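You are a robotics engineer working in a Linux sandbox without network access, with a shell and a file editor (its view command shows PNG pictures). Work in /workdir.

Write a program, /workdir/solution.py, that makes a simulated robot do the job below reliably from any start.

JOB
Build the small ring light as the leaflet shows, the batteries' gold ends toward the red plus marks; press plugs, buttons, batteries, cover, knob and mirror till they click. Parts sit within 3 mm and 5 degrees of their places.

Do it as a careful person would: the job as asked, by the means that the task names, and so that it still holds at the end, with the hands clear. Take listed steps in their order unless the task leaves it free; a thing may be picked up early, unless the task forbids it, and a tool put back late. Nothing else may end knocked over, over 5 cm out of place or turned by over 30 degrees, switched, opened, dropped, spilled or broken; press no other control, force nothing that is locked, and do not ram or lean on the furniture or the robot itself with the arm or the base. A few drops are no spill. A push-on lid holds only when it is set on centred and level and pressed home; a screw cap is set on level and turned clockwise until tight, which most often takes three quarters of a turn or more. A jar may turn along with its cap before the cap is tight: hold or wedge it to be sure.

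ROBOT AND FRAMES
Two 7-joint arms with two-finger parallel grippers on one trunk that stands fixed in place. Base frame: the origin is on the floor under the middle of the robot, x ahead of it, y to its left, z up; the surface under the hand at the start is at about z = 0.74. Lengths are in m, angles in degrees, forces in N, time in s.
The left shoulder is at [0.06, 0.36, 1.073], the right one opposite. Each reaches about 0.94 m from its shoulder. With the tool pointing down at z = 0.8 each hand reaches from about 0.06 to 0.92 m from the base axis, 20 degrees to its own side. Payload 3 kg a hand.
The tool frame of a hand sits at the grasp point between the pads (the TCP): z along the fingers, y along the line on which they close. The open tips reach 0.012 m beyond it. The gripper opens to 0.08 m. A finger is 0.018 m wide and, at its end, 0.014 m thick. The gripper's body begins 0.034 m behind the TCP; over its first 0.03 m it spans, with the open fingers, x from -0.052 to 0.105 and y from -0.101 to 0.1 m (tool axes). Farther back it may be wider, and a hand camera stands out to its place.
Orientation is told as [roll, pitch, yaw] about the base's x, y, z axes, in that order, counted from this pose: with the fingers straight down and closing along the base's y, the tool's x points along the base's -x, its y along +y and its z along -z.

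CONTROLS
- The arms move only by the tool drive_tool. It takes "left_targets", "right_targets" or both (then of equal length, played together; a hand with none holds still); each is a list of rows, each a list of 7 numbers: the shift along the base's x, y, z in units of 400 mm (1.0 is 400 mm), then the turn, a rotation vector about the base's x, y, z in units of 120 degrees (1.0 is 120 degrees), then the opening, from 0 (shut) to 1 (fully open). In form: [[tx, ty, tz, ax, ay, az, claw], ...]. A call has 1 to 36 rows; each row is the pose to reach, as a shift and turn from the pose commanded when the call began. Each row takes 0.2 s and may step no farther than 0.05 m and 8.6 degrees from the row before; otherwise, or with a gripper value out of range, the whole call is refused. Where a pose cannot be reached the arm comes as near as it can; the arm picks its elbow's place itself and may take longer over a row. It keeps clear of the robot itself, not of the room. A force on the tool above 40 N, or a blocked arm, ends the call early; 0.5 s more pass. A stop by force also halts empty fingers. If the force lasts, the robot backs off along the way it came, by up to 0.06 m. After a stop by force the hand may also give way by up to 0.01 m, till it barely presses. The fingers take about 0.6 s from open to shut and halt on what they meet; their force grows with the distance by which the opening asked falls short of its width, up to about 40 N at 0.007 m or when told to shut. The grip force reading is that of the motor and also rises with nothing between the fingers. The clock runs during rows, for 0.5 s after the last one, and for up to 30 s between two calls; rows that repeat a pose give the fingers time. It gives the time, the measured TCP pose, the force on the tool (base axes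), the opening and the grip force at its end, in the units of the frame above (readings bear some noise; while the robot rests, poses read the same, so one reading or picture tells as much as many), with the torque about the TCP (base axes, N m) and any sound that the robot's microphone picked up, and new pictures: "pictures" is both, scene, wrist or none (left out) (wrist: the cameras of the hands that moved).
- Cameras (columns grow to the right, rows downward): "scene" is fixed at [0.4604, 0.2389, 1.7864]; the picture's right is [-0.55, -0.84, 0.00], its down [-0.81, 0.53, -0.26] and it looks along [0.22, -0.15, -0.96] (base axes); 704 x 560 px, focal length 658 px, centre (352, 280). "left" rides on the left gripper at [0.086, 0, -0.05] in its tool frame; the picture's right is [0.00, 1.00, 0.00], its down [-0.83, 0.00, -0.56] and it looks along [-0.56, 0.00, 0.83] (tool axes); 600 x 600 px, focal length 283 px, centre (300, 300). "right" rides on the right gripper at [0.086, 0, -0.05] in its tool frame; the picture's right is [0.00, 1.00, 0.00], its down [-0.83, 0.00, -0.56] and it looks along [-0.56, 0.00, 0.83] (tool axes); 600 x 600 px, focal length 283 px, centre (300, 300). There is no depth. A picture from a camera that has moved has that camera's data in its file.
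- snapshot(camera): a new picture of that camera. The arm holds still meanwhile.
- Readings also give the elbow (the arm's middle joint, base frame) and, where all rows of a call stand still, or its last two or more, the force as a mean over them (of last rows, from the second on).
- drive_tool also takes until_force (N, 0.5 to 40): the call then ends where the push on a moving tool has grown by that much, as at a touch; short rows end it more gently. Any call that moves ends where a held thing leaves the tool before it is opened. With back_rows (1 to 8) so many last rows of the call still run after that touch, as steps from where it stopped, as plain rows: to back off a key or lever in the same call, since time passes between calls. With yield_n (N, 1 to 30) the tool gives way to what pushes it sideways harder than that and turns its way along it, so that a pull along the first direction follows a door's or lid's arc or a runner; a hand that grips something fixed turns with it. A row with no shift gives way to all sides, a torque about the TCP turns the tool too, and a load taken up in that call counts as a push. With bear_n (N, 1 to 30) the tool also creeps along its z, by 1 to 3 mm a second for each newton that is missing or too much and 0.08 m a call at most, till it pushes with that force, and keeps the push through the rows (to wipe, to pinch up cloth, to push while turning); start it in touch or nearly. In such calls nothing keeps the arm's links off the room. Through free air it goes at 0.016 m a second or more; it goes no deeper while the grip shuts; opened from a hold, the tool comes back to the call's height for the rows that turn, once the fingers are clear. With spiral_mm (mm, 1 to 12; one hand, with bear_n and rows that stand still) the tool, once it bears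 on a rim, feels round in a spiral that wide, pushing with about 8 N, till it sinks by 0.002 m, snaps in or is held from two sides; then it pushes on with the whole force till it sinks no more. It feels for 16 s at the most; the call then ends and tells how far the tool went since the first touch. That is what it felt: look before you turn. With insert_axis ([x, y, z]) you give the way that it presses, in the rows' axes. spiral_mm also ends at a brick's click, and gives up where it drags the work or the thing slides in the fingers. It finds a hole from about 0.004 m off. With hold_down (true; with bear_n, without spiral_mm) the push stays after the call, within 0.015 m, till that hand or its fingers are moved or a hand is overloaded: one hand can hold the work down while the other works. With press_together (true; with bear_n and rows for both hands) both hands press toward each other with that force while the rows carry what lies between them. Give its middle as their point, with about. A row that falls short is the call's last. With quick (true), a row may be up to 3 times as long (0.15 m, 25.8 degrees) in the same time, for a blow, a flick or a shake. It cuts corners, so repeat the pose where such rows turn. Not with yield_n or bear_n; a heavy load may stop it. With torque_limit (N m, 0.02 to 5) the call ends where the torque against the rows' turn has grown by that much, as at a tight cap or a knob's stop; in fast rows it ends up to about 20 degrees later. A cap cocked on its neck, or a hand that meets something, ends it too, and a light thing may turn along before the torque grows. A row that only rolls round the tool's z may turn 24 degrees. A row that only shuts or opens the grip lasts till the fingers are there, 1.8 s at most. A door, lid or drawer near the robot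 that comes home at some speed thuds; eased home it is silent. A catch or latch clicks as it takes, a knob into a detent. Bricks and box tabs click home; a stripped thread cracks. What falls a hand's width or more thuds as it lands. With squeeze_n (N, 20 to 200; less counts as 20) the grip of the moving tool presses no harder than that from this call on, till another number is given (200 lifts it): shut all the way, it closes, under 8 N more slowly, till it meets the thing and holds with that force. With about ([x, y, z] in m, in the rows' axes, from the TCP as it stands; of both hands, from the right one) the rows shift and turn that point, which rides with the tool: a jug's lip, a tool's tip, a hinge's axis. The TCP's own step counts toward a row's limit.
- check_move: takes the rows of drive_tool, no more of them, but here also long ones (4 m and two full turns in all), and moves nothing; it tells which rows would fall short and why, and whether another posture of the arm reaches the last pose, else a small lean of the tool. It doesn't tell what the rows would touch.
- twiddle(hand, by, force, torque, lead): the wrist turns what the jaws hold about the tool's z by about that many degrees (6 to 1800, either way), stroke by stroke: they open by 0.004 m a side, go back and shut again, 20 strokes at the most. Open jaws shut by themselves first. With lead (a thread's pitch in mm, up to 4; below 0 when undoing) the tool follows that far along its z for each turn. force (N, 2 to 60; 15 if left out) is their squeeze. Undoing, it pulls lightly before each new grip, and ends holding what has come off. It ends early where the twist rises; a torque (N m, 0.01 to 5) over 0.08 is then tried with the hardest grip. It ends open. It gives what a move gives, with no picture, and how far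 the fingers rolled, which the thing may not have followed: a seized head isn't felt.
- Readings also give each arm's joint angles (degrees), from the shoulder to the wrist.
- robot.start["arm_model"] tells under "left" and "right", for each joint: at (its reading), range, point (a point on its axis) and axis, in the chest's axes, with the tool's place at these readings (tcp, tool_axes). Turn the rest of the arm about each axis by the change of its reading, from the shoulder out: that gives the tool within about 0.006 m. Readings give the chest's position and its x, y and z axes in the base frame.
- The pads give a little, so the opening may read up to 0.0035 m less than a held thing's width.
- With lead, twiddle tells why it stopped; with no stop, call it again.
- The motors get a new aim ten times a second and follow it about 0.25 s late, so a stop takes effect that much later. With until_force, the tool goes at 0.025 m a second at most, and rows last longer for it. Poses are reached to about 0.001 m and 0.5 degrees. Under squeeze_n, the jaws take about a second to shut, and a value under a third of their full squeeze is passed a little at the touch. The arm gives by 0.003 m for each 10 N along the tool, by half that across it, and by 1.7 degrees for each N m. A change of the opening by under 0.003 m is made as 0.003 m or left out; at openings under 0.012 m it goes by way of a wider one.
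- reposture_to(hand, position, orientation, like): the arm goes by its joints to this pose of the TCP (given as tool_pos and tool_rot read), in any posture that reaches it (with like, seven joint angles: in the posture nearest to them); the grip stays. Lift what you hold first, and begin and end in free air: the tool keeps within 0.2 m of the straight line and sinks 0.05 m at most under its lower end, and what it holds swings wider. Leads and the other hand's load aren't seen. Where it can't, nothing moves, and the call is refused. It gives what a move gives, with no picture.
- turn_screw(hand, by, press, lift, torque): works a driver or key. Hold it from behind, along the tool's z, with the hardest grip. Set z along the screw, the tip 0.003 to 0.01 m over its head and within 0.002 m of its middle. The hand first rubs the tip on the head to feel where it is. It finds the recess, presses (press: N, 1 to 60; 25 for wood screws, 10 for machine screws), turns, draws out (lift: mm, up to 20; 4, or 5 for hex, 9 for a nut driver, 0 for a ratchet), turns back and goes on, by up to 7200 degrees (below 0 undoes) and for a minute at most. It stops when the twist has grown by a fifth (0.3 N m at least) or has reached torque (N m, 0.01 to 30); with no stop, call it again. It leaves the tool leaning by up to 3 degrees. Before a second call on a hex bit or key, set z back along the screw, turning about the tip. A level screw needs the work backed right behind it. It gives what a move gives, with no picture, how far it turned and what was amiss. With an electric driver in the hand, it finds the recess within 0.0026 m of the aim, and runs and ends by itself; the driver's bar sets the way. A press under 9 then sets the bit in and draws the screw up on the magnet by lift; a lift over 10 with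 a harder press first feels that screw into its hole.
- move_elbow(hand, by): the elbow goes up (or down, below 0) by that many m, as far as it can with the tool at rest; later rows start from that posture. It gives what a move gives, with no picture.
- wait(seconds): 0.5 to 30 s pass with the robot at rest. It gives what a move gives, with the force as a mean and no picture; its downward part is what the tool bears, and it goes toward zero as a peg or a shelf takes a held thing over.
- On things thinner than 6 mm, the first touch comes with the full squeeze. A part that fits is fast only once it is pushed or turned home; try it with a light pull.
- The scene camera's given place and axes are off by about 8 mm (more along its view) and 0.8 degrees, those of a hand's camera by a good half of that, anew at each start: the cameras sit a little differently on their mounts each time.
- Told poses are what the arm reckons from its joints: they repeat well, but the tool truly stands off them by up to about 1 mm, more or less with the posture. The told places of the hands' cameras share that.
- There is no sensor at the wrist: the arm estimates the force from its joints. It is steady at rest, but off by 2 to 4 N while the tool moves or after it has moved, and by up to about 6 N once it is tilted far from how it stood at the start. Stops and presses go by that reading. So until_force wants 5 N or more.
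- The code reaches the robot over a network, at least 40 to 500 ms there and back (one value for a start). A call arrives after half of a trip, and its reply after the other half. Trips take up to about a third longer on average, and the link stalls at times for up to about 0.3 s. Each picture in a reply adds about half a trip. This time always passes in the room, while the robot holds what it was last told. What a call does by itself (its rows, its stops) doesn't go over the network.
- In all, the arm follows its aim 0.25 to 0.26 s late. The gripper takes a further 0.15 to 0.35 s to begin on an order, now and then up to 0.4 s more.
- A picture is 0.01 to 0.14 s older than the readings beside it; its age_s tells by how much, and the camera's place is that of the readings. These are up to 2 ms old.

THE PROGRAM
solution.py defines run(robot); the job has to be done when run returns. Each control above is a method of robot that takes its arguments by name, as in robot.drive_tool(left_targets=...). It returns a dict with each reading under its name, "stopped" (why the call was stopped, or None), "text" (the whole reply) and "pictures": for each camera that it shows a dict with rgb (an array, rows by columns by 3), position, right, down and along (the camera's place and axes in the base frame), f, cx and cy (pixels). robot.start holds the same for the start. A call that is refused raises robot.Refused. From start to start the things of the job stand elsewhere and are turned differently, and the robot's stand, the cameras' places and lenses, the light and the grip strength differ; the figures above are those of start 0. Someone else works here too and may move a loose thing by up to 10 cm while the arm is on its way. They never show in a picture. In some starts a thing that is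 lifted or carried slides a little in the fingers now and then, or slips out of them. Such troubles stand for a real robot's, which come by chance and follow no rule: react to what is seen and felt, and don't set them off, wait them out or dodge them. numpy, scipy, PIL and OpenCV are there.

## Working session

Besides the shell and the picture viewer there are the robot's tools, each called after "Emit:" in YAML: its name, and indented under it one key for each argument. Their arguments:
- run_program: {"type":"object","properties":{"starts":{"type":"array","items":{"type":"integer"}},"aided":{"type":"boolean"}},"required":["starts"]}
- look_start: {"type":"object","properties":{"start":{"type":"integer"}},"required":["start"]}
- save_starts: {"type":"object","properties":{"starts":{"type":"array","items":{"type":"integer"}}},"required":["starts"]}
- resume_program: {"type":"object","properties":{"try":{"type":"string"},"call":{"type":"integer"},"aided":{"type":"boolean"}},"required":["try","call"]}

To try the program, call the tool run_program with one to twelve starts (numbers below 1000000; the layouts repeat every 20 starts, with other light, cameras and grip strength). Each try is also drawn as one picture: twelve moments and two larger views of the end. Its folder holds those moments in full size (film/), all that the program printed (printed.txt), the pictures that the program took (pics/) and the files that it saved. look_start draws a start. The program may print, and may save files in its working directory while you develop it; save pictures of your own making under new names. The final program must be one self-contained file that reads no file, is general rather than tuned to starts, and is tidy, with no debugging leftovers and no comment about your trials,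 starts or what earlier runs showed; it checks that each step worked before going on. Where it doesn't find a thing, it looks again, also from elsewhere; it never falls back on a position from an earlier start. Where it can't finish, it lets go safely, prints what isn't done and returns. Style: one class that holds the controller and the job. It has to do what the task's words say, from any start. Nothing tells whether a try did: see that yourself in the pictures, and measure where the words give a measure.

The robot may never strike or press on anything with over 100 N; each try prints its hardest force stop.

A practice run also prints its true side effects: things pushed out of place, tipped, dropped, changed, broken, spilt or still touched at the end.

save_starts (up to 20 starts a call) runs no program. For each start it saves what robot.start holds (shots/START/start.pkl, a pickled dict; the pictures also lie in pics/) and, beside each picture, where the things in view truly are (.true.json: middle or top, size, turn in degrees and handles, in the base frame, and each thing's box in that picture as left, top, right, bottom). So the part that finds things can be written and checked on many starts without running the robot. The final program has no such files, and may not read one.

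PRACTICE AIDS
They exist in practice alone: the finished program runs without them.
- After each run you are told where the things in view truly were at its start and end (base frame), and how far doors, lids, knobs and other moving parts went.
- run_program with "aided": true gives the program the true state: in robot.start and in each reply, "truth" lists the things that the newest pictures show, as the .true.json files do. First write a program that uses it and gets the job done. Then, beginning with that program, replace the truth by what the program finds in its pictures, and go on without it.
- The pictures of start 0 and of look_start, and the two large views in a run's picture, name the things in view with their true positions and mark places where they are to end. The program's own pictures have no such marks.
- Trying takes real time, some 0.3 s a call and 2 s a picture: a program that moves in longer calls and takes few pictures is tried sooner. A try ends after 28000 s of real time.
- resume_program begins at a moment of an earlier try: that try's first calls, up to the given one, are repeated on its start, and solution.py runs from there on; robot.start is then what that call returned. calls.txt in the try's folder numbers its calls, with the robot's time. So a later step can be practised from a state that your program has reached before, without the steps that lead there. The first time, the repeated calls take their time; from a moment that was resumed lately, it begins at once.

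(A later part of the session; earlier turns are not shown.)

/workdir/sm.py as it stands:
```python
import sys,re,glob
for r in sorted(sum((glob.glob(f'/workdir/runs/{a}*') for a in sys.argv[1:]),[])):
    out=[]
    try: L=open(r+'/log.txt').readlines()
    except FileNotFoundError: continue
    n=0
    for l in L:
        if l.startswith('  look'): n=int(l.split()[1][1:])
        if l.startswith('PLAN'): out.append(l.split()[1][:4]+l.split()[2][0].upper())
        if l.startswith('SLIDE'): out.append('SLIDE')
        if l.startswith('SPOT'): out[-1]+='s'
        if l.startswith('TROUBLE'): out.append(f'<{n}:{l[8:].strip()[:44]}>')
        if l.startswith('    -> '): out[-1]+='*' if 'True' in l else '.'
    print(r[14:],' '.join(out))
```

```bash
cd /workdir; python3 sm.py 027 | cut -c1-330; grep -n -v "^    lower\|TROUBLE no hand" runs/027_start278/log.txt | tail -50 | cut -c1-220; cat dev/w3.py; cat dev/u0.py
```

```text
027_start260 SLIDE boarL. boarL. boarL. plugL* plugL* plugL <36:the plug was not where it had been advance>p> plugL plugL* diffR. diffR. diffRs. diffL. buttR* buttL* buttL* battL* battL.* mirrL* knobL* coveR*
027_start262 SLIDE boarL. boarL. boarL. plugL* plugL* plugL* diffR. diffR. diffR. buttR* buttR* buttR* battL* battL.* mirrR* knobL* coveR*
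027_start263 SLIDE boarL. boarL. boarL. plugL* plugL* plugL* diffR. diffR. diffR. buttR* buttR* buttR* battL* battL.* mirrR* knobL* coveR*
027_start265 boarL. boarL. boarL. plugL <28:the plug was not where it had been advance>p> plugL* plugL* plugL plugL* diffR. diffR. diffR. buttR* buttR* buttR* battL* battL.* mirrR* knobL* coveR*
027_start266 SLIDE boarL. boarL. boarL boarL. plugL* plugL* plugL* diffL. diffRs. diffL. diffRs. diffL. buttL* buttL* buttLs. buttL* battL* battL.* mirrL* knobL* coveL*
027_start267 SLIDE boarL. boarL. boarLs. boarL <29:the board was not where it had been advance>> boarL. plugL* plugL* plugL* diffR. diffR. diffR. buttR* buttR* buttRs. buttR* battL* battL.* mirrR* knobL* coveR*
027_start269 boarL. boarL. boarL. plugL* plugL* plugL* diffRs. diffL. diffRs. diffL. diffRs. diffL. buttL* buttRs. buttL..* buttRs. buttL* battL* battL.* mirrL* knobL* coveR*
027_start273 boarL. boarL. boarL. plugL* plugL* plugL* diffR. diffR. diffRs. diffL. buttR* buttR* buttR* battL* battL.* mirrR* knobL* coveR*
027_start276 SLIDE boarL. boarL. boarL. plugL* plugL* plugL* diffR. diffR. diffR. buttR* buttR* buttR* battL* battL.* mirrR* knobL* coveR*
027_start277 boarL. boarL. boarL. plugL* plugL* plugL* diffR. diffRs. diffL. diffRs. diffL. buttR* buttL* buttL* battL* battL.* mirrL* knobL...* coveR*
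027_start278 boarL. boarL. boarL. plugL* plugL* plugL* diffL diffL. diffR diffR. <61:no hand reaches the diffuser advance>plan>pl> <61:no hand reaches the diffuser advance>plan>pl> <61:no hand reaches the diffuser advance>plan>pl> <61:no hand reaches the diffuser advance>plan>pl> <61:no hand reaches the diffuser advance>plan>pl>
027_start279 boarLs. boarL. boarL. boarL. plugL* plugL* plugL* diffR. diffR. diffR. buttR* buttR* buttR* battL* battL.* mirrR* knobL* coveR*
110:  look v043 left [468.5 190.2 890.3 y-22.6 s0.4] t=362.6 from look_at q=[8.7, 1.2, 13.8, 148.6, -0.7, 30.0, 0.6]
111:    park left swivel 1 -> 11 q=[-0.5, -32.1, 3.8, 157.8, 2.4, 54.2, 1.2]
112:  look v044 right [470.5 -128.7 889.9 y29.1 s0.3] t=371.1 from look_at q=[12.1, 5.6, 17.0, 142.9, -3.1, 32.1, 2.5]
113:    park right swivel 10 -> 10 q=[-0.1, -31.9, 3.3, 157.7, 2.3, 54.2, 1.3]
114:  look v045 left [627.1 461.1 889.8 y10.3 s0.3] t=379.7 from look_at q=[-8.0, 19.4, -2.1, 121.7, 1.4, 39.0, -0.8]
115:  look v046 left [627.9 186.8 889.9 y-16.9 s0.4] t=386.3 from look_at q=[8.3, 22.1, 8.8, 117.7, -4.7, 40.5, 3.2]
116:    park left swivel 17 -> 10 q=[-0.1, -32.1, 3.4, 157.8, 2.1, 54.1, 1.4]
117:  look v047 right [628.4 -125.2 890.3 y22.1 s0.4] t=396.2 from look_at q=[10.9, 25.3, 12.1, 112.8, -8.0, 42.7, 5.6]
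118:    park right swivel 25 -> 14 q=[-1.0, -32.1, 4.4, 157.8, 2.8, 54.1, 0.9]
119:  look v048 left [592.5 195.8 909.4 y-17.0 s0.3] t=406.7 from look_at q=[6.7, 14.9, 10.4, 125.3, -3.9, 40.3, 2.9]
120:    find diffuser [827.5 49.3 757.9 y-143.2 s0.0] 1.02
121:  look v049 left [595.8 160.4 909.6 y28.0 s0.3] t=413.0 from look_at q=[15.0, 16.7, 5.5, 122.3, -2.0, 41.1, 49.8]
122:    find diffuser [828.6 304.3 744.0 y155.8 s0.0] 1.10
123:    find diffuser [809.8 293.7 757.9 y151.8 s0.0] 1.21 [826.7 338.9 757.9 y103.4 s0.0] 1.05
124:PLAN diffuser left cost 2.1 at [604.1 -139.3 776.1 y-91.6 s0.0] makeshift False cpu 0.5
125:  look v050 left [551.4 -138.2 801.6 y-91.3 s0.3] t=422.0 from pick q=[25.0, 50.4, 24.7, 88.5, -26.4, 47.0, -31.2]
126:    park left swivel 69 -> 11 q=[-0.1, -32.2, 3.5, 157.9, 2.4, 53.9, 1.7]
127:  look v051 left [603.9 -139.0 802.2 y-91.9 s0.5] t=430.8 from pick q=[29.0, 55.8, 18.7, 75.6, -20.3, 52.1, -39.2]
128:    refit diffuser in track_part [614.8 -134.7 743.5 y0.1 s0.0] step [  9.72   4.92 -14.06  -0.     0.     1.71] sup 0.86
129:PLAN diffuser left cost 3.0 at [613.9 -134.7 762.0 y-89.9 s0.0] makeshift False cpu 0.2
130:  look v052 left [560.9 -134.3 802.5 y-90.3 s0.3] t=433.9 from pick q=[28.9, 49.5, 19.1, 87.6, -20.3, 46.5, -34.3]
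131:  look v053 left [613.9 -134.7 802.2 y-90.3 s0.3] t=436.2 from pick q=[28.6, 56.5, 18.4, 74.1, -19.7, 52.5, -38.9]
132:    refit diffuser in track_part [614.7 -134.8 743.5 y0.0 s0.0] step [-0.1  -0.08 -0.01 -0.    0.   -0.04] sup 0.87
133:    grasp off [-0.13 -0.19 -0.51] gap 24.6 F [0.7 1.9 0.8] grip 26.6
134:  look v054 left [662.8 241.8 802.2 y-24.3 s0.6] t=446.0 from place q=[6.8, 34.9, 4.4, 111.9, -5.3, 33.8, -9.5]
135:    refit diffuser in track_held [663.1 242.8 783.8 y66.4 s1.0] step [-0.07  0.04  0.13  0.22  0.36  0.72] sup 0.82
136:    refit housing in track_housing [635.8 182.5 740.3 y6.0 s0.0] step [-0.41  0.36  0.05 -0.   -0.   -0.11] sup 0.92
138:    -> False -0.7 gap 24.6
139:  look v055 left [662.7 242.4 802.1 y-25.2 s0.8] t=464.9 from lies_in q=[5.6, 34.7, 5.4, 112.5, -4.6, 32.6, -11.3]
140:    fit housing [635.8 182.2 740.2 y5.9 s0.0] step [ 0.03 -0.24 -0.14 -0.   -0.   -0.05] sup 0.89
141:    fit diffuser [662.3 242.5 746.9 y67.0 s0.5] step [-0.43 -0.03 -0.41  0.29 -0.41  1.05] sup 0.89
142:PLAN diffuser right cost 3.5 at [659.4 -140.1 776.2 y87.7 s0.0] makeshift False cpu 0.1
143:    park left swivel 16 -> 10 q=[0.2, -32.0, 3.2, 157.7, 2.0, 54.2, 1.8]
144:  look v056 right [606.6 -138.4 801.6 y87.5 s0.2] t=473.5 from pick q=[10.5, 32.4, 11.1, 117.6, -11.7, 31.1, -57.5]
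145:  look v057 right [659.3 -140.9 802.7 y87.5 s0.2] t=475.8 from pick q=[9.6, 38.4, 10.9, 106.2, -11.5, 36.6, -60.0]
146:    refit diffuser in track_part [671.6 -138.8 744.5 y-2.9 s1.8] step [ 11.27   1.8  -13.15   0.     1.83  -0.62] sup 0.55
147:PLAN diffuser right cost 4.5 at [670.9 -138.8 763.0 y87.1 s0.0] makeshift False cpu 0.1
148:  look v058 right [617.7 -137.2 802.0 y86.9 s0.2] t=479.9 from pick q=[10.3, 33.7, 11.2, 115.1, -11.8, 32.4, -57.3]
149:  look v059 right [670.3 -139.7 801.9 y86.9 s0.2] t=482.1 from pick q=[9.5, 39.9, 10.9, 103.4, -11.6, 37.9, -59.8]
150:    refit diffuser in track_part [672.4 -134.8 743.2 y0.3 s1.8] step [ 0.61  4.05 -1.29  0.   -0.    3.2 ] sup 0.84
151:    grasp off [-0.28 -0.47  0.01] gap 24.9 F [0.4 0.  0.6] grip 27.5
152:  look v060 right [673.9 129.4 801.9 y36.0 s0.3] t=492.1 from place q=[36.8, 66.5, 3.3, 52.6, -3.3, 61.3, 3.7]
153:    refit diffuser in track_held [674.9 129.0 783.6 y-53.7 s0.3] step [ 0.65 -0.08  0.24 -0.07  0.1   0.36] sup 0.87
154:    refit housing in track_housing [635.4 182.3 740.1 y6.1 s0.0] step [-0.39 -0.2  -0.1   0.   -0.    0.11] sup 0.81
156:    -> False -0.0 gap 24.9
157:  look v061 right [672.8 129.5 801.6 y35.8 s0.3] t=510.3 from lies_in q=[36.8, 65.7, 3.3, 54.2, -3.4, 60.1, 4.0]
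158:    fit housing [635.6 182.0 740.4 y6.1 s0.0] step [ 0.23 -0.25  0.24 -0.   -0.    0.03] sup 0.84
159:    fit diffuser [674.2 129.2 747.0 y-53.8 s0.7] step [-0.28  0.5  -0.47  0.68  0.03  0.04] sup 0.77
184:    park right swivel 5 -> 10 q=[0.1, -32.1, 3.2, 157.9, 2.2, 54.1, 1.4]
185:END
src=open('w2.py').read().split("if __name__")[0].replace("except (RuntimeError,ValueError) as e: return a,","except (RuntimeError,ValueError) as e: globals().update(B=b,P=p); return a,")
exec(src)
ims=[]
for a in eval(sys.argv[1]):
    print(trial(a)); b=B
    print(P.hand,P.makeshift,ff(P.grip),ff(P.lying),ff(b.housing),[(q.kind,ff(q.pose)) for q in b.loose])
    im=np.zeros((*GRID.shape[:2],3),np.uint8); im[b.ground==0]=(200,200,200); im[b.ground>0]=(100,200,100); im[b.fixed>4]=(0,0,120); im[b.fixed>50]=(0,0,250); im[b.heights()>b.fixed]=(255,0,0)
    for h in SIDES:
        c=(SHOULDERS[h][:2]-GRID[0,0])/2; cv2.circle(im,(int(c[1]),int(c[0])),785//2,(0,255,255),1)
    ims.append(im[::-1,::-1][100:400,50:750])
sheet(ims,1)
import pickle,sys,time,json,glob,os
exec(''.join(open(f).read() for f in sorted(glob.glob('/workdir/src/p*.py'))))
np.set_printoptions(precision=2,suppress=True,linewidth=200)
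def rd(run,n): return pickle.load(open(f'/workdir/runs/{run}/{n}.pkl','rb'))
def V(b,run,n):
    d=rd(run,n); h=[k for k in d['pictures'] if k!='scene'][0]; return b.make_view(h,d)
def draw(b,view,kind,frame,hiders=(),size=450):
    sh=SHAPES[kind] if isinstance(kind,str) else kind
    q=b.outline(view,sh,frame,[*hiders]+([(hand_shape(view.gap),view.tool)] if isinstance(kind,str) else []))[1]
    if not len(q): return np.zeros((size,size,3),np.uint8)
    lo=q.min(0)-8; hi=q.max(0)+8; k=size/max(hi-lo); M=np.array([[k,0,-lo[0]*k],[0,k,-lo[1]*k]])
    im=cv2.warpAffine((255*(view.rgb[...,::-1]/255.)**.7).astype(np.uint8),M,(size,size),flags=cv2.INTER_CUBIC)
    for u in (q-lo)*k: cv2.circle(im,(int(u[0]*16),int(u[1]*16)),14,(255,0,255),-1,16,4)
    return im[::-1,::-1].copy()
def sheet(ims,k=4,name='v'):
    ims=list(ims)
    while len(ims)%k: ims.append(ims[0]*0)
    cv2.imwrite(f'/workdir/tmp/{name}.png',np.vstack([np.hstack(ims[i:i+k]) for i in range(0,len(ims),k)]))
NAMES={'housing':'housing','board':'board','diffuser':'diffuser','plug':'plug','button':'button','blue battery':'battery','cover':'cover','mirror':'mirror','knob':'knob'}
REST={'board':751.6,'battery':747.3,'housing':740}
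def things(tr):
    out=[]
    for t in tr:
        k=[v for n,v in NAMES.items() if n in t['name']]
        if not k: continue
        k=k[0]; c=np.array(t['centre'])*1000; a=t['yaw']+90
        off={'housing':46.5,'board':11.5,'diffuser':11.5}.get(k,0)
        out.append((k,pose(*(c[:2]+polar(off,a)),REST.get(k,743.6),a)))
    return out
def truth(s):
    tr={}
    for c in('left','right','scene'):
        for t in json.load(open(f'/workdir/shots/{s%20}/pics/000_{c}.true.json'))['things']: tr[(t['name'],tuple(t['centre']))]=t
    return things(tr.values())
S9=[20,21,23,26,27,28,29,32,36,38]
def white_of(rgb):
    p=rgb[::4,::4].reshape(-1,3).astype(float)+1; u=np.log(p[:,0]/p[:,1]); v=np.log(p[:,2]/p[:,1])
    p=p[(u>-.04)&(u<.2)&(v>-.2)&(v<0)]; return np.median(p[p[:,1]>=np.median(p[:,1])],0)
def setup(s):
    b=RingLightBuilder(Record(start=pickle.load(open(f'/workdir/shots/{s%20}/start.pkl','rb')))); f=f'/workdir/tmp/cal{s}.pkl'; b.mount={h:LENS.copy() for h in('left','right')}
    if s==11: N={'left':[('004_start11',n) for n in 'La0 La2 La4 Lb0 Lb2 Lb4 Lc2 Ld2'.split()],'right':[('004_start11',n) for n in 'Ra0 Ra1 Ra2 Ra3 Ra4 Re0'.split()]}; W={h:pickle.load(open('/workdir/shots/11/start.pkl','rb'))['pictures'][h]['rgb'] for h in N}
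    else: N={h:[(f'009_start{s}',f'{h}_c{i}') for i in range(5)] for h in b.mount}; W={h:rd(f'009_start{s}',h+'_s0')['pictures'][h]['rgb'] for h in N}
    b.white={h:white_of(W[h]) for h in W}; b.balance={h:w[1]/w for h,w in b.white.items()}
    if not os.path.exists(f):
        H=[p for k,p in truth(s) if k=='housing'][0]; R={h:b.adjust_mount(h,[V(b,*n) for n in N[h]],H) for h in N}; print(s,[(r[0][:3,3],heading(r[0]).round(2),round(r[1],2)) for r in R.values()])
        pickle.dump((b.mount,{h:R[h][0] for h in R}),open(f,'wb'))
    b.mount,b.H=pickle.load(open(f,'rb')); b.mount['above']=pose(roll=180); return b
def S(H,r,a,z): return H@pose(*polar(r,a),z,a)
def A(x,y,z,a): return pose(x,y,z,a)@pose(66)
H11=pose(571.1,-9.8,740,11.25)
L11=[('board0',A(458.2,302.9,752,-3.85),S(H11,66,60,5),16.5,0),('board1',A(515.9,299.1,752,-3.9),S(H11,66,180,5),16.5,0),('board2',A(573.5,295.2,752,-3.9),S(H11,66,-60,5),16.5,0),
('plug0',pose(517.2,168.7,744),S(H11,66,0,7.8),15.5,0),('plug1',pose(569.2,165.2,744),S(H11,66,120,7.8),15.5,0),('plug2',pose(620.6,161.7,744),S(H11,66,-120,7.8),15.5,0),
('diff0',A(467.5,-339.3,744,-2.77),S(H11,66,60,7.8),18.5,-90),('diff1',A(525.4,-342.1,744,-2.77),S(H11,66,180,7.8),18.5,-90),('diff2',A(583.3,-344.9,744,-2.77),S(H11,66,-60,7.8),18.5,90),
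('button0',pose(536.3,-212.2,744),S(H11,66,0,21.4),15.3,0),('button1',pose(591.3,-214.9,744),S(H11,66,120,21.4),15.3,0),('button2',pose(646.5,-217.7,744),S(H11,66,-120,21.4),15.3,0),
('batt0',pose(432.9,253.4,747.6,-3.84),H11@pose(-103,0,9.7),17,-90),('batt1',pose(438.6,338,747.6,-3.84),H11@pose(-121,0,9.7),17,-90),
('mirror',pose(460.9,-256.6,744),S(H11,0,0,11.6),15,0),('knob',pose(446.3,173.5,744),H11@pose(-156,0,10),17,0),('cover',pose(453.2,-371.6,744,-2.83),H11@pose(-112,0,22.6),15.2,0)]
def kn(n): k=n.rstrip('012'); return {'diff':'diffuser','batt':'battery'}.get(k,k)
def alltruth(s):
    T=truth(s); P=[p for k,p in T if k=='plug']; P.sort(key=lambda p:p[0,3]); B=[p for k,p in T if k=='button']; B.sort(key=lambda p:p[0,3])
    return T+[('knob',P[0]@pose(-71,0)),('mirror',B[0]@pose(-73.2,-48))]
def labels(b,v,k,F):
    lab=np.zeros((600,600),np.uint8); cs=[]
    for own,(sh,G) in ((1,(SHAPES[k],F)),(0,(hand_shape(v.gap),v.tool))):
        for c,p in sh:
            uv,d=b.project(v,moved(G,p))
            if d.min()<5: continue
            if c not in cs: cs.append(c)
            cv2.fillConvexPoly(lab,(cv2.convexHull(uv.astype('f'))*16).astype('i'),cs.index(c)+1,8,4)
    return {c:cv2.erode((lab==i+1).astype('B'),np.ones((3,3)))>0 for i,c in enumerate(cs) if c}
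def load(run,n):
    """builder in the state of look n, and the view"""
    d,st=pickle.load(open(f'/workdir/runs/{run}/v{n:03d}.pkl','rb')); b=RingLightBuilder(Record(start=d)); b.__dict__.update(st)
    try: b.fixed,b.ground=pickle.load(open(f'/workdir/runs/{run}/chart.pkl','rb'))
    except Exception: pass
    h=[k for k in d['pictures'] if k!='scene'][0]; return b,b.make_view(h,d)
def ortho(b,v,c,half,z,k=2):
    g=np.stack(np.mgrid[half:-half:-1/k,half:-half:-1/k],-1)+c[:2]
    uv=b.project(v,np.dstack([g,np.full(g.shape[:2],z)]))[0].astype('f')
    return (255*(cv2.remap(v.rgb,uv,None,cv2.INTER_CUBIC)[...,::-1].clip(0,255)/255)**.8).astype('B'),g
def ff(F): return f"[{F[0,3]:.1f} {F[1,3]:.1f} {F[2,3]:.1f} y{heading(F):.1f} s{slant(F):.1f}]"
```

View /workdir/runs/027_start278/film.png

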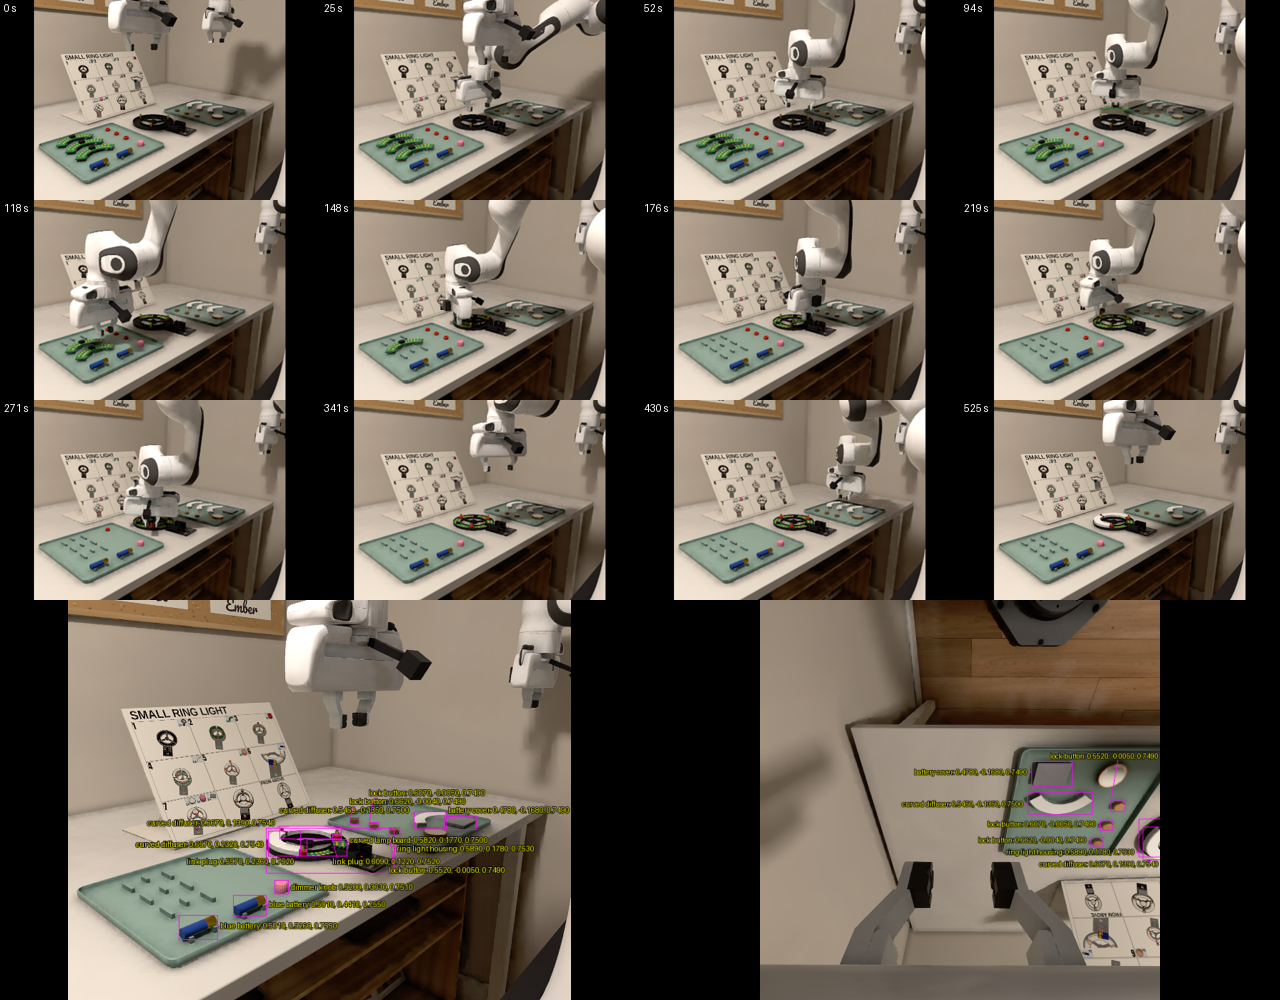

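```bash
cd /workdir; grep -n "find\|look v0[01]\|mount" runs/027_start278/log.txt | sed -n 1,60p | cut -c1-200; sed -n 95,110p runs/027_start278/log.txt | cut -c1-200; cat src/p3_find.py
```

```text
2:  look v001 left [399.8 150.2 1049.8 y-0.1 s0.2] t=5.9 from survey q=[10.9, -26.1, 19.9, 147.1, 10.2, 58.0, 23.4]
3:    find housing [637.6 184.7 741.7 y6.3 s0.0] 1.87
5:  look v002 right [400.2 -149.3 1050.0 y-0.3 s0.4] t=14.1 from survey q=[10.7, -26.1, 20.0, 147.0, 10.5, 57.9, 23.5]
6:    find housing [644.0 183.5 737.6 y6.0 s0.0] 1.75
7:  look v003 right [481.6 -69.8 979.6 y-0.3 s0.4] t=19.6 from survey q=[8.4, 0.7, 26.1, 132.4, -0.2, 46.8, 34.9]
8:  look v004 right [571.2 167.3 909.8 y19.2 s0.3] t=22.9 from look_at q=[28.1, 45.9, 24.5, 78.0, -19.9, 60.3, 36.6]
9:  look v005 right [616.4 172.8 814.9 y-5.9 s0.4] t=25.6 from look_at q=[33.4, 61.1, 16.8, 62.9, -17.4, 58.0, 56.9]
10:  look v006 right [610.8 179.2 814.6 y44.2 s0.2] t=28.9 from look_at q=[30.1, 63.0, 23.8, 61.6, -24.6, 60.1, 10.1]
11:  look v007 right [605.1 184.6 815.1 y94.2 s0.3] t=32.2 from look_at q=[26.4, 65.2, 31.9, 61.0, -32.8, 62.1, -36.3]
12:  look v008 right [598.6 139.5 909.6 y69.3 s0.4] t=35.0 from look_at q=[19.1, 48.4, 33.3, 77.5, -27.4, 62.0, -13.1]
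13:    find housing [636.6 181.9 740.8 y5.8 s0.0] 1.76
14:  mount right [636.6 181.9 740.0 y5.8 s0.0] [637.2 182.9 740.4 y6.2 s0.0] 0.84
16:  look v009 left [481.1 428.4 980.6 y-0.0 s0.2] t=46.8 from survey q=[-4.6, -13.3, -4.7, 148.0, -1.6, 45.3, -8.0]
17:  look v010 left [580.9 211.7 911.0 y-43.1 s0.3] t=50.1 from look_at q=[8.9, 12.4, 7.0, 128.5, -2.6, 39.3, -25.3]
18:  look v011 left [618.5 170.1 816.3 y-68.1 s0.4] t=52.8 from look_at q=[9.1, 30.3, 9.5, 118.2, -9.4, 31.9, -42.8]
19:  look v012 left [625.4 177.2 816.0 y-18.2 s0.2] t=56.2 from look_at q=[17.7, 30.5, 0.2, 117.2, -0.3, 32.5, 0.0]
20:  look v013 left [624.0 186.5 815.8 y31.8 s0.4] t=59.4 from look_at q=[26.3, 30.5, -9.0, 117.8, 8.8, 32.7, 42.9]
21:  look v014 left [569.2 175.3 910.9 y6.8 s0.3] t=62.1 from look_at q=[26.2, 12.4, -6.3, 128.6, 2.3, 39.1, 25.1]
22:    find housing [636.3 182.2 740.5 y6.3 s0.0] 1.84
23:  mount left [636.3 182.2 740.0 y6.3 s0.0] [637.4 182.6 740.3 y6.0 s0.0] 0.85
24:    find button [552.6 -4.5 743.8 y-0.0 s0.0] 1.87 [607.5 -4.0 743.8 y-0.0 s0.0] 1.83 [662.8 -4.0 743.8 y0.0 s0.0] 1.70
25:    find mirror [480.4 -53.0 743.8 y-0.0 s0.0] 1.76
26:    find board [590.1 492.4 751.9 y-0.3 s0.0] 1.72 [648.3 492.1 751.9 y-0.4 s0.0] 1.63 [706.3 491.8 751.9 y-0.3 s0.0] 1.57
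27:    find plug [591.3 362.6 743.9 y0.0 s0.0] 1.88 [643.1 362.4 743.9 y-0.0 s0.0] 1.87 [694.9 362.0 743.8 y0.0 s0.0] 1.70
28:    find battery [501.9 441.4 747.5 y0.3 s0.0] 1.85 [502.5 526.3 747.5 y0.9 s0.0] 1.67
29:    find knob [520.3 362.9 743.8 y0.0 s0.0] 1.98
31:  look v015 left [697.8 446.9 802.8 y-0.1 s0.3] t=82.8 from pick q=[0.0, 38.8, -8.1, 104.9, 8.1, 37.0, -12.9]
32:  look v016 left [706.7 491.9 803.2 y-0.6 s0.3] t=85.2 from pick q=[-3.9, 41.0, -8.2, 100.7, 8.2, 39.1, -17.1]
35:  look v017 left [676.2 129.4 802.9 y-54.1 s0.3] t=94.7 from place q=[15.1, 40.5, 5.8, 101.4, -6.0, 38.3, -29.8]
40:  look v018 left [675.6 129.0 803.2 y-54.6 s0.4] t=114.6 from lies_in q=[16.5, 40.5, 4.4, 101.2, -4.9, 38.9, -30.9]
44:  look v019 left [581.9 446.9 802.4 y-0.3 s0.4] t=119.0 from pick q=[-1.0, 25.1, -7.6, 130.6, 8.5, 24.7, -15.9]
107:    find diffuser [660.3 -140.2 757.7 y-2.3 s0.0] 1.43 [605.0 -139.4 757.6 y-1.6 s0.0] 1.36
120:    find diffuser [827.5 49.3 757.9 y-143.2 s0.0] 1.02
122:    find diffuser [828.6 304.3 744.0 y155.8 s0.0] 1.10
123:    find diffuser [809.8 293.7 757.9 y151.8 s0.0] 1.21 [826.7 338.9 757.9 y103.4 s0.0] 1.05
  look v035 left [609.5 122.8 802.4 y66.0 s0.3] t=289.2 from place q=[32.2, 33.0, -8.6, 116.0, 9.0, 31.4, 83.3]
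    refit plug in track_held [609.6 122.8 786.9 y66.0 s0.3] step [ 0.   -0.01  0.    0.    0.07  0.  ] sup 1.00
    refit housing in track_housing [636.2 182.1 740.2 y6.1 s0.0] step [-0.16 -0.4  -0.08 -0.   -0.    0.22] sup 0.92
    lower [609.4 121.8 762.9 y66.1 s0.1] 23.7(0.4,0.7)F-0 21.5(-0.6,0.0)F1 18.6(-0.1,0.2)F-0 16.1(-0.3,0.1)F0 13.4(-0.0,0.1)F2 11.7(0.3,-0.6)F2 9.8(0.3,-0.3)F2 9.0(0.1,-0.1)F2 7.7(0.2,-0.1)F2 7.2(0.2,
    -> True 0.5 gap 15.9
  look v036 left [591.6 196.0 910.9 y-17.1 s0.4] t=314.3 from look_at q=[13.8, 14.3, 3.3, 125.8, -1.2, 39.8, 1.0]
  look v037 left [595.6 160.9 910.6 y27.9 s0.3] t=320.5 from look_at q=[21.7, 16.4, -1.3, 122.5, 0.4, 41.0, 48.2]
  look v038 left [631.6 191.2 850.4 y-61.9 s0.2] t=327.7 from look_at q=[5.1, 27.1, 11.4, 117.1, -8.9, 36.7, -39.3]
  look v039 left [494.2 450.0 980.5 y11.7 s0.2] t=335.9 from look_at q=[-8.8, -10.4, -2.9, 145.0, -0.8, 45.4, 0.6]
  look v040 left [496.8 206.4 980.3 y-19.2 s0.2] t=341.5 from look_at q=[7.5, -7.2, 11.8, 141.4, 2.2, 45.8, -1.4]
    park left swivel 8 -> 12 q=[-0.4, -31.9, 3.7, 157.6, 2.4, 54.3, 1.3]
  look v041 right [501.5 -150.0 980.7 y25.3 s0.2] t=349.7 from look_at q=[9.7, -3.1, 15.7, 136.6, 1.1, 46.4, -0.7]
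    find diffuser [660.3 -140.2 757.7 y-2.3 s0.0] 1.43 [605.0 -139.4 757.6 y-1.6 s0.0] 1.36
    park right swivel 5 -> 12 q=[-0.7, -32.2, 4.0, 157.9, 2.7, 54.0, 1.1]
  look v042 left [466.2 459.1 890.3 y13.5 s0.4] t=357.5 from look_at q=[-9.9, -2.2, -3.9, 153.0, -0.6, 29.0, 0.2]
  look v043 left [468.5 190.2 890.3 y-22.6 s0.4] t=362.6 from look_at q=[8.7, 1.2, 13.8, 148.6, -0.7, 30.0, 0.6]

    # ---------------------------------------------------------------- searching pictures

    def take_white(self, view):
        """Takes the colour of the table top, the brightest of the wide plain surfaces, as white."""
        rgb = view.rgb[::4, ::4].reshape(-1, 3) + 1
        red, blue = np.log(rgb[:, [0, 2]] / rgb[:, [1]]).T
        plain = rgb[(abs(red - 0.08) < 0.12) & (abs(blue + 0.1) < 0.1)]
        self.white[view.hand] = np.median(plain[plain[:, 1] >= np.median(plain[:, 1])], 0)

    def tints(self, view, known=()):
        """Returns a function that reads the tint and the roughness of the picture at points in the room.

        The hand and any known things are blanked out.
        """
        level = np.log((view.rgb + 4) / (self.white[view.hand] + 4)).astype(np.float32)
        rough = np.hypot(*np.gradient(cv2.GaussianBlur(level[..., 1], (0, 0), 0.8)))
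        image = np.dstack([level[..., 0] - level[..., 1], level[..., 2] - level[..., 1], level.max(2), rough])
        for shape, frame in [(hand_shape(view.gap), view.tool), *((SHAPES[thing.kind], thing.pose) for thing in known)]:
            for _, piece in shape:
                hull = cv2.convexHull(self.project(view, moved(frame, piece))[0].astype(np.int32))
                cv2.fillConvexPoly(image, hull, (9, 9, 9, 9))

        def read(spots, height):
            points = np.dstack([spots, np.broadcast_to(height, spots.shape[:2])])
            return cv2.remap(image, self.project(view, points)[0].astype(np.float32), None, cv2.INTER_LINEAR,
                             borderValue=(9, 9, 9, 9))
        return read

    def rim_of(self, kind):
        """Some points on the outline of a thing seen from above, with their directions and colours."""
        view = Record(hand="above", tool=pose(z=1e4), f=2e4, centre=np.array([400, 400]), rgb=np.empty((800, 800)))
        points, _, normal, colours = self.outline(view, SHAPES[kind], np.eye(4), [])
        on_rim = np.isin(colours, THINGS[kind].colours)
        points, normal, colours = points[on_rim], normal[on_rim] * (1, -1), colours[on_rim]
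        lever = np.c_[normal, (points[:, 0] * normal[:, 1] - points[:, 1] * normal[:, 0]) * (THINGS[kind].period > 0)]
        weight = np.cumsum(np.sum(lever @ np.linalg.pinv(lever.T @ lever) * lever, 1))  # ends and corners tell most
        chosen = np.searchsorted(weight, (np.arange(64) + 0.5) / 64 * weight[-1])
        return points[chosen], np.degrees(np.arctan2(normal[chosen, 1], normal[chosen, 0])), colours[chosen]

    def guesses(self, view, kind, around, radius, known):
        """Yields the poses within a square round a point at which a thing's outline shows, best first."""
        thing, (points, directions, colours), read = THINGS[kind], self.rim_of(kind), self.tints(view, known)
        half, margin = int(radius / CELL), int(np.linalg.norm(points[:, :2], axis=1).max() / CELL) + 2
        span = slice(-half - margin, half + margin + 1)
        spots = around[:2] + CELL * np.stack(np.mgrid[span, span], -1)
        camera = (view.tool @ self.mount[view.hand])[:3, 3]
        away = spots - camera[:2]
        aside = np.clip(np.hypot(np.linalg.norm(away, axis=2), camera[2] - around[2]) / 150, 1.5, 4)[..., None]
        evidence = {}
        for sector in range(16):
            normal = polar(1, sector * 22.5)
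            height = around[2] + np.where(away @ normal > 0, thing.high, thing.low)
            inner, outer = read(spots - aside * normal, height), read(spots + aside * normal, height)
            contrast = np.clip(np.linalg.norm((inner - outer)[..., :3] * (2, 2, 1), axis=2) / 0.2 - 0.2, 0, 1)
            for colour in thing.colours:
                edges = likeness(inner, colour) * contrast * (outer[..., 3] < 1)
                evidence[colour, sector] = cv2.dilate(edges.astype(np.float32), np.ones((3, 3))) * 0.8 + edges * 0.2
        size = 2 * half + 1
        best, best_yaw = np.zeros((2, size, size), np.float32)
        for yaw in range(0, max(thing.period, 1), 5):
            shifts = np.round(moved(pose(yaw=yaw), points)[:, :2] / CELL).astype(int) + margin
            sectors = np.round((directions + yaw) / 22.5).astype(int) % 16
            score = np.zeros_like(best)
            for (i, j), sector, colour in zip(shifts, sectors, colours):
                score += evidence[colour, sector][i:i + size, j:j + size]
            best_yaw[score > best] = yaw
            best = np.maximum(best, score)
        for _ in range(16):
            i, j = np.unravel_index(np.argmax(best), best.shape)
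            if best[i, j] < 0.45 * len(points):
                return
            yield pose(*spots[i + margin, j + margin], around[2], best_yaw[i, j]), best[i, j] / len(points)
            cv2.circle(best, (int(j), int(i)), 7, 0, -1)

    def find(self, view, kind, around, radius, known=(), doubt=0):
        """The things of a kind that a picture shows round a point, apart from known ones; best first."""
        found = []
        for guess, score in self.guesses(view, kind, around, radius, known):
            if any(self.covers(view, other, guess[:3, 3]) for other in [*known, *found]):
                continue
            thing = self.fit([view], kind, guess, (4, 4, 3 if kind == "housing" else 0.7, 0, 0, 4), (4, 2.5, 1.5))
            sight = (view.tool @ self.mount[view.hand] - guess)[:3, 3]
            failures = sum(np.linalg.norm((thing.pose - frame)[:2, 3]) < 15 for frame in self.failed_grasps)
            thing.merit, thing.sight = score + thing.support - 0.1 * failures, sight / sight[2]
            if thing.merit > 1.3 - doubt and (score > 0.72 - doubt or thing.support > 0.85 or kind == "housing"):
                found.append(thing)
        return sorted(found, key=lambda thing: -thing.merit)

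    def covers(self, view, thing, point):
        """Whether a point falls on a thing in a picture."""
        pixel = tuple(self.project(view, point + (0, 0, 3))[0])
        hulls = [cv2.convexHull(self.project(view, moved(thing.pose, piece))[0].astype(np.float32))
                 for _, piece in SHAPES[thing.kind]]
        return any(cv2.pointPolygonTest(hull, pixel, True) > -4 for hull in hulls)

    def note_parts(self, view, kind, around, rises=(0,), doubt=0):
        """Adds the loose parts that a picture shows round a point, at some heights above their rests."""
        seated = [Record(kind=seat.kind, pose=self.housing @ seat.pose) for seat in self.seats if seat.filled]
        alike = [other for other in self.loose + seated if PARTS[other.kind].colours == PARTS[kind].colours]
        middles = [np.r_[around[:2], self.table + TRAY_FLOOR + PARTS[kind].stand + rise] for rise in rises]
        found = [part for middle in middles for part in self.find(view, kind, middle, 190, alike, doubt)]
        for part in sorted(found, key=lambda part: -part.merit):
            new = not any(self.covers(view, other, part.pose[:3, 3]) for other in self.lying_about(kind))
            if new and self.missing(kind) and self.fixed[cells(part.pose[:3, 3])] <= TRAY_RIM:
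                self.loose.append(part)

    def find_trays(self, views):
        """The trays' outlines as rectangles, each from the first of the pictures that shows all of it."""
        trays = []
        for view in views:
            green = depth_in(likeness(self.tints(view)(GRID, self.table + TRAY_RIM), "rim") > 0.5) > 3
            count, labels = cv2.connectedComponents(green.astype(np.uint8))
            for label in np.nonzero(np.bincount(labels.ravel(), green.ravel(), count) > 5000)[0]:
                middle, size, turn = cv2.minAreaRect(GRID[labels == label].astype(np.float32))
                new = all(np.linalg.norm(np.subtract(middle, other[0])) > 150 for other in trays)
                if new and 250 < min(size) and max(size) < 300 and np.linalg.norm(middle - self.housing[:2, 3]) < 500:
                    trays.append((middle, np.add(size, 4), turn))
        return trays

    def chart_table(self, views):
        """Charts the free table top, the trays, and the leaflet that leans behind them."""
        def rectangle(tray, extra):
            return cv2.boxPoints((tray[0], tray[1] + 2 * extra, tray[2]))

        trays = self.find_trays(views)
        plain, green = np.zeros((2, *GRID.shape[:2]), np.uint8)
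        for view in views:
            tint = self.tints(view)(GRID, self.table)
            plain |= depth_in((likeness(tint, "table") > 0.5) & (tint[..., 3] < 0.05)) > 2
            green |= likeness(tint, "tray") > 0.5
        for tray in trays:
            stamp(plain, rectangle(tray, 30), 1)
        stamp(plain, moved(self.housing, np.r_[disc(104, 0, 0), box(-197, 0, -60, 60, 0, 0)]), 1)
        _, labels = cv2.connectedComponents((depth_in(plain) > 10).astype(np.uint8))
        top = depth_in(labels != labels[cells(self.housing[:3, 3])]) <= 10
        beyond = GRID[..., 0] > moved(self.housing, (-46, 0, 0))[0]
        behind = wide_part(~wide_part(~np.maximum.accumulate(beyond & ~top), 30), 80)
        self.fixed = np.cumsum(behind, 0, np.float32) * CELL * LEAFLET_SLOPE
        self.ground = np.where(wide_part(top, 300) & ~behind, 0, -1).astype(np.float32)
        for tray in trays:
            stamp(self.fixed, rectangle(tray, 0), TRAY_RIM)
            stamp(self.fixed, rectangle(tray, -4), TRAY_FLOOR)
            stamp(self.ground, rectangle(tray, 0), -1)
        self.ground[(self.fixed == np.float32(TRAY_FLOOR)) & (green > 0)] = TRAY_FLOOR
        self.tops = self.fixed

    def chart_under_parts(self):
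        """Charts what the parts hide of the trays: their rests, and else the bare floor."""
        for part in self.loose:
            for rest in RESTS.get(part.kind, ()):
                stamp(self.fixed, moved(part.pose, rest), moved(part.pose, rest)[:, 2].max() - self.table)
        hidden = depth_in(self.heights() <= self.fixed) < 14
        self.ground[hidden & (self.fixed == np.float32(TRAY_FLOOR))] = TRAY_FLOOR
```

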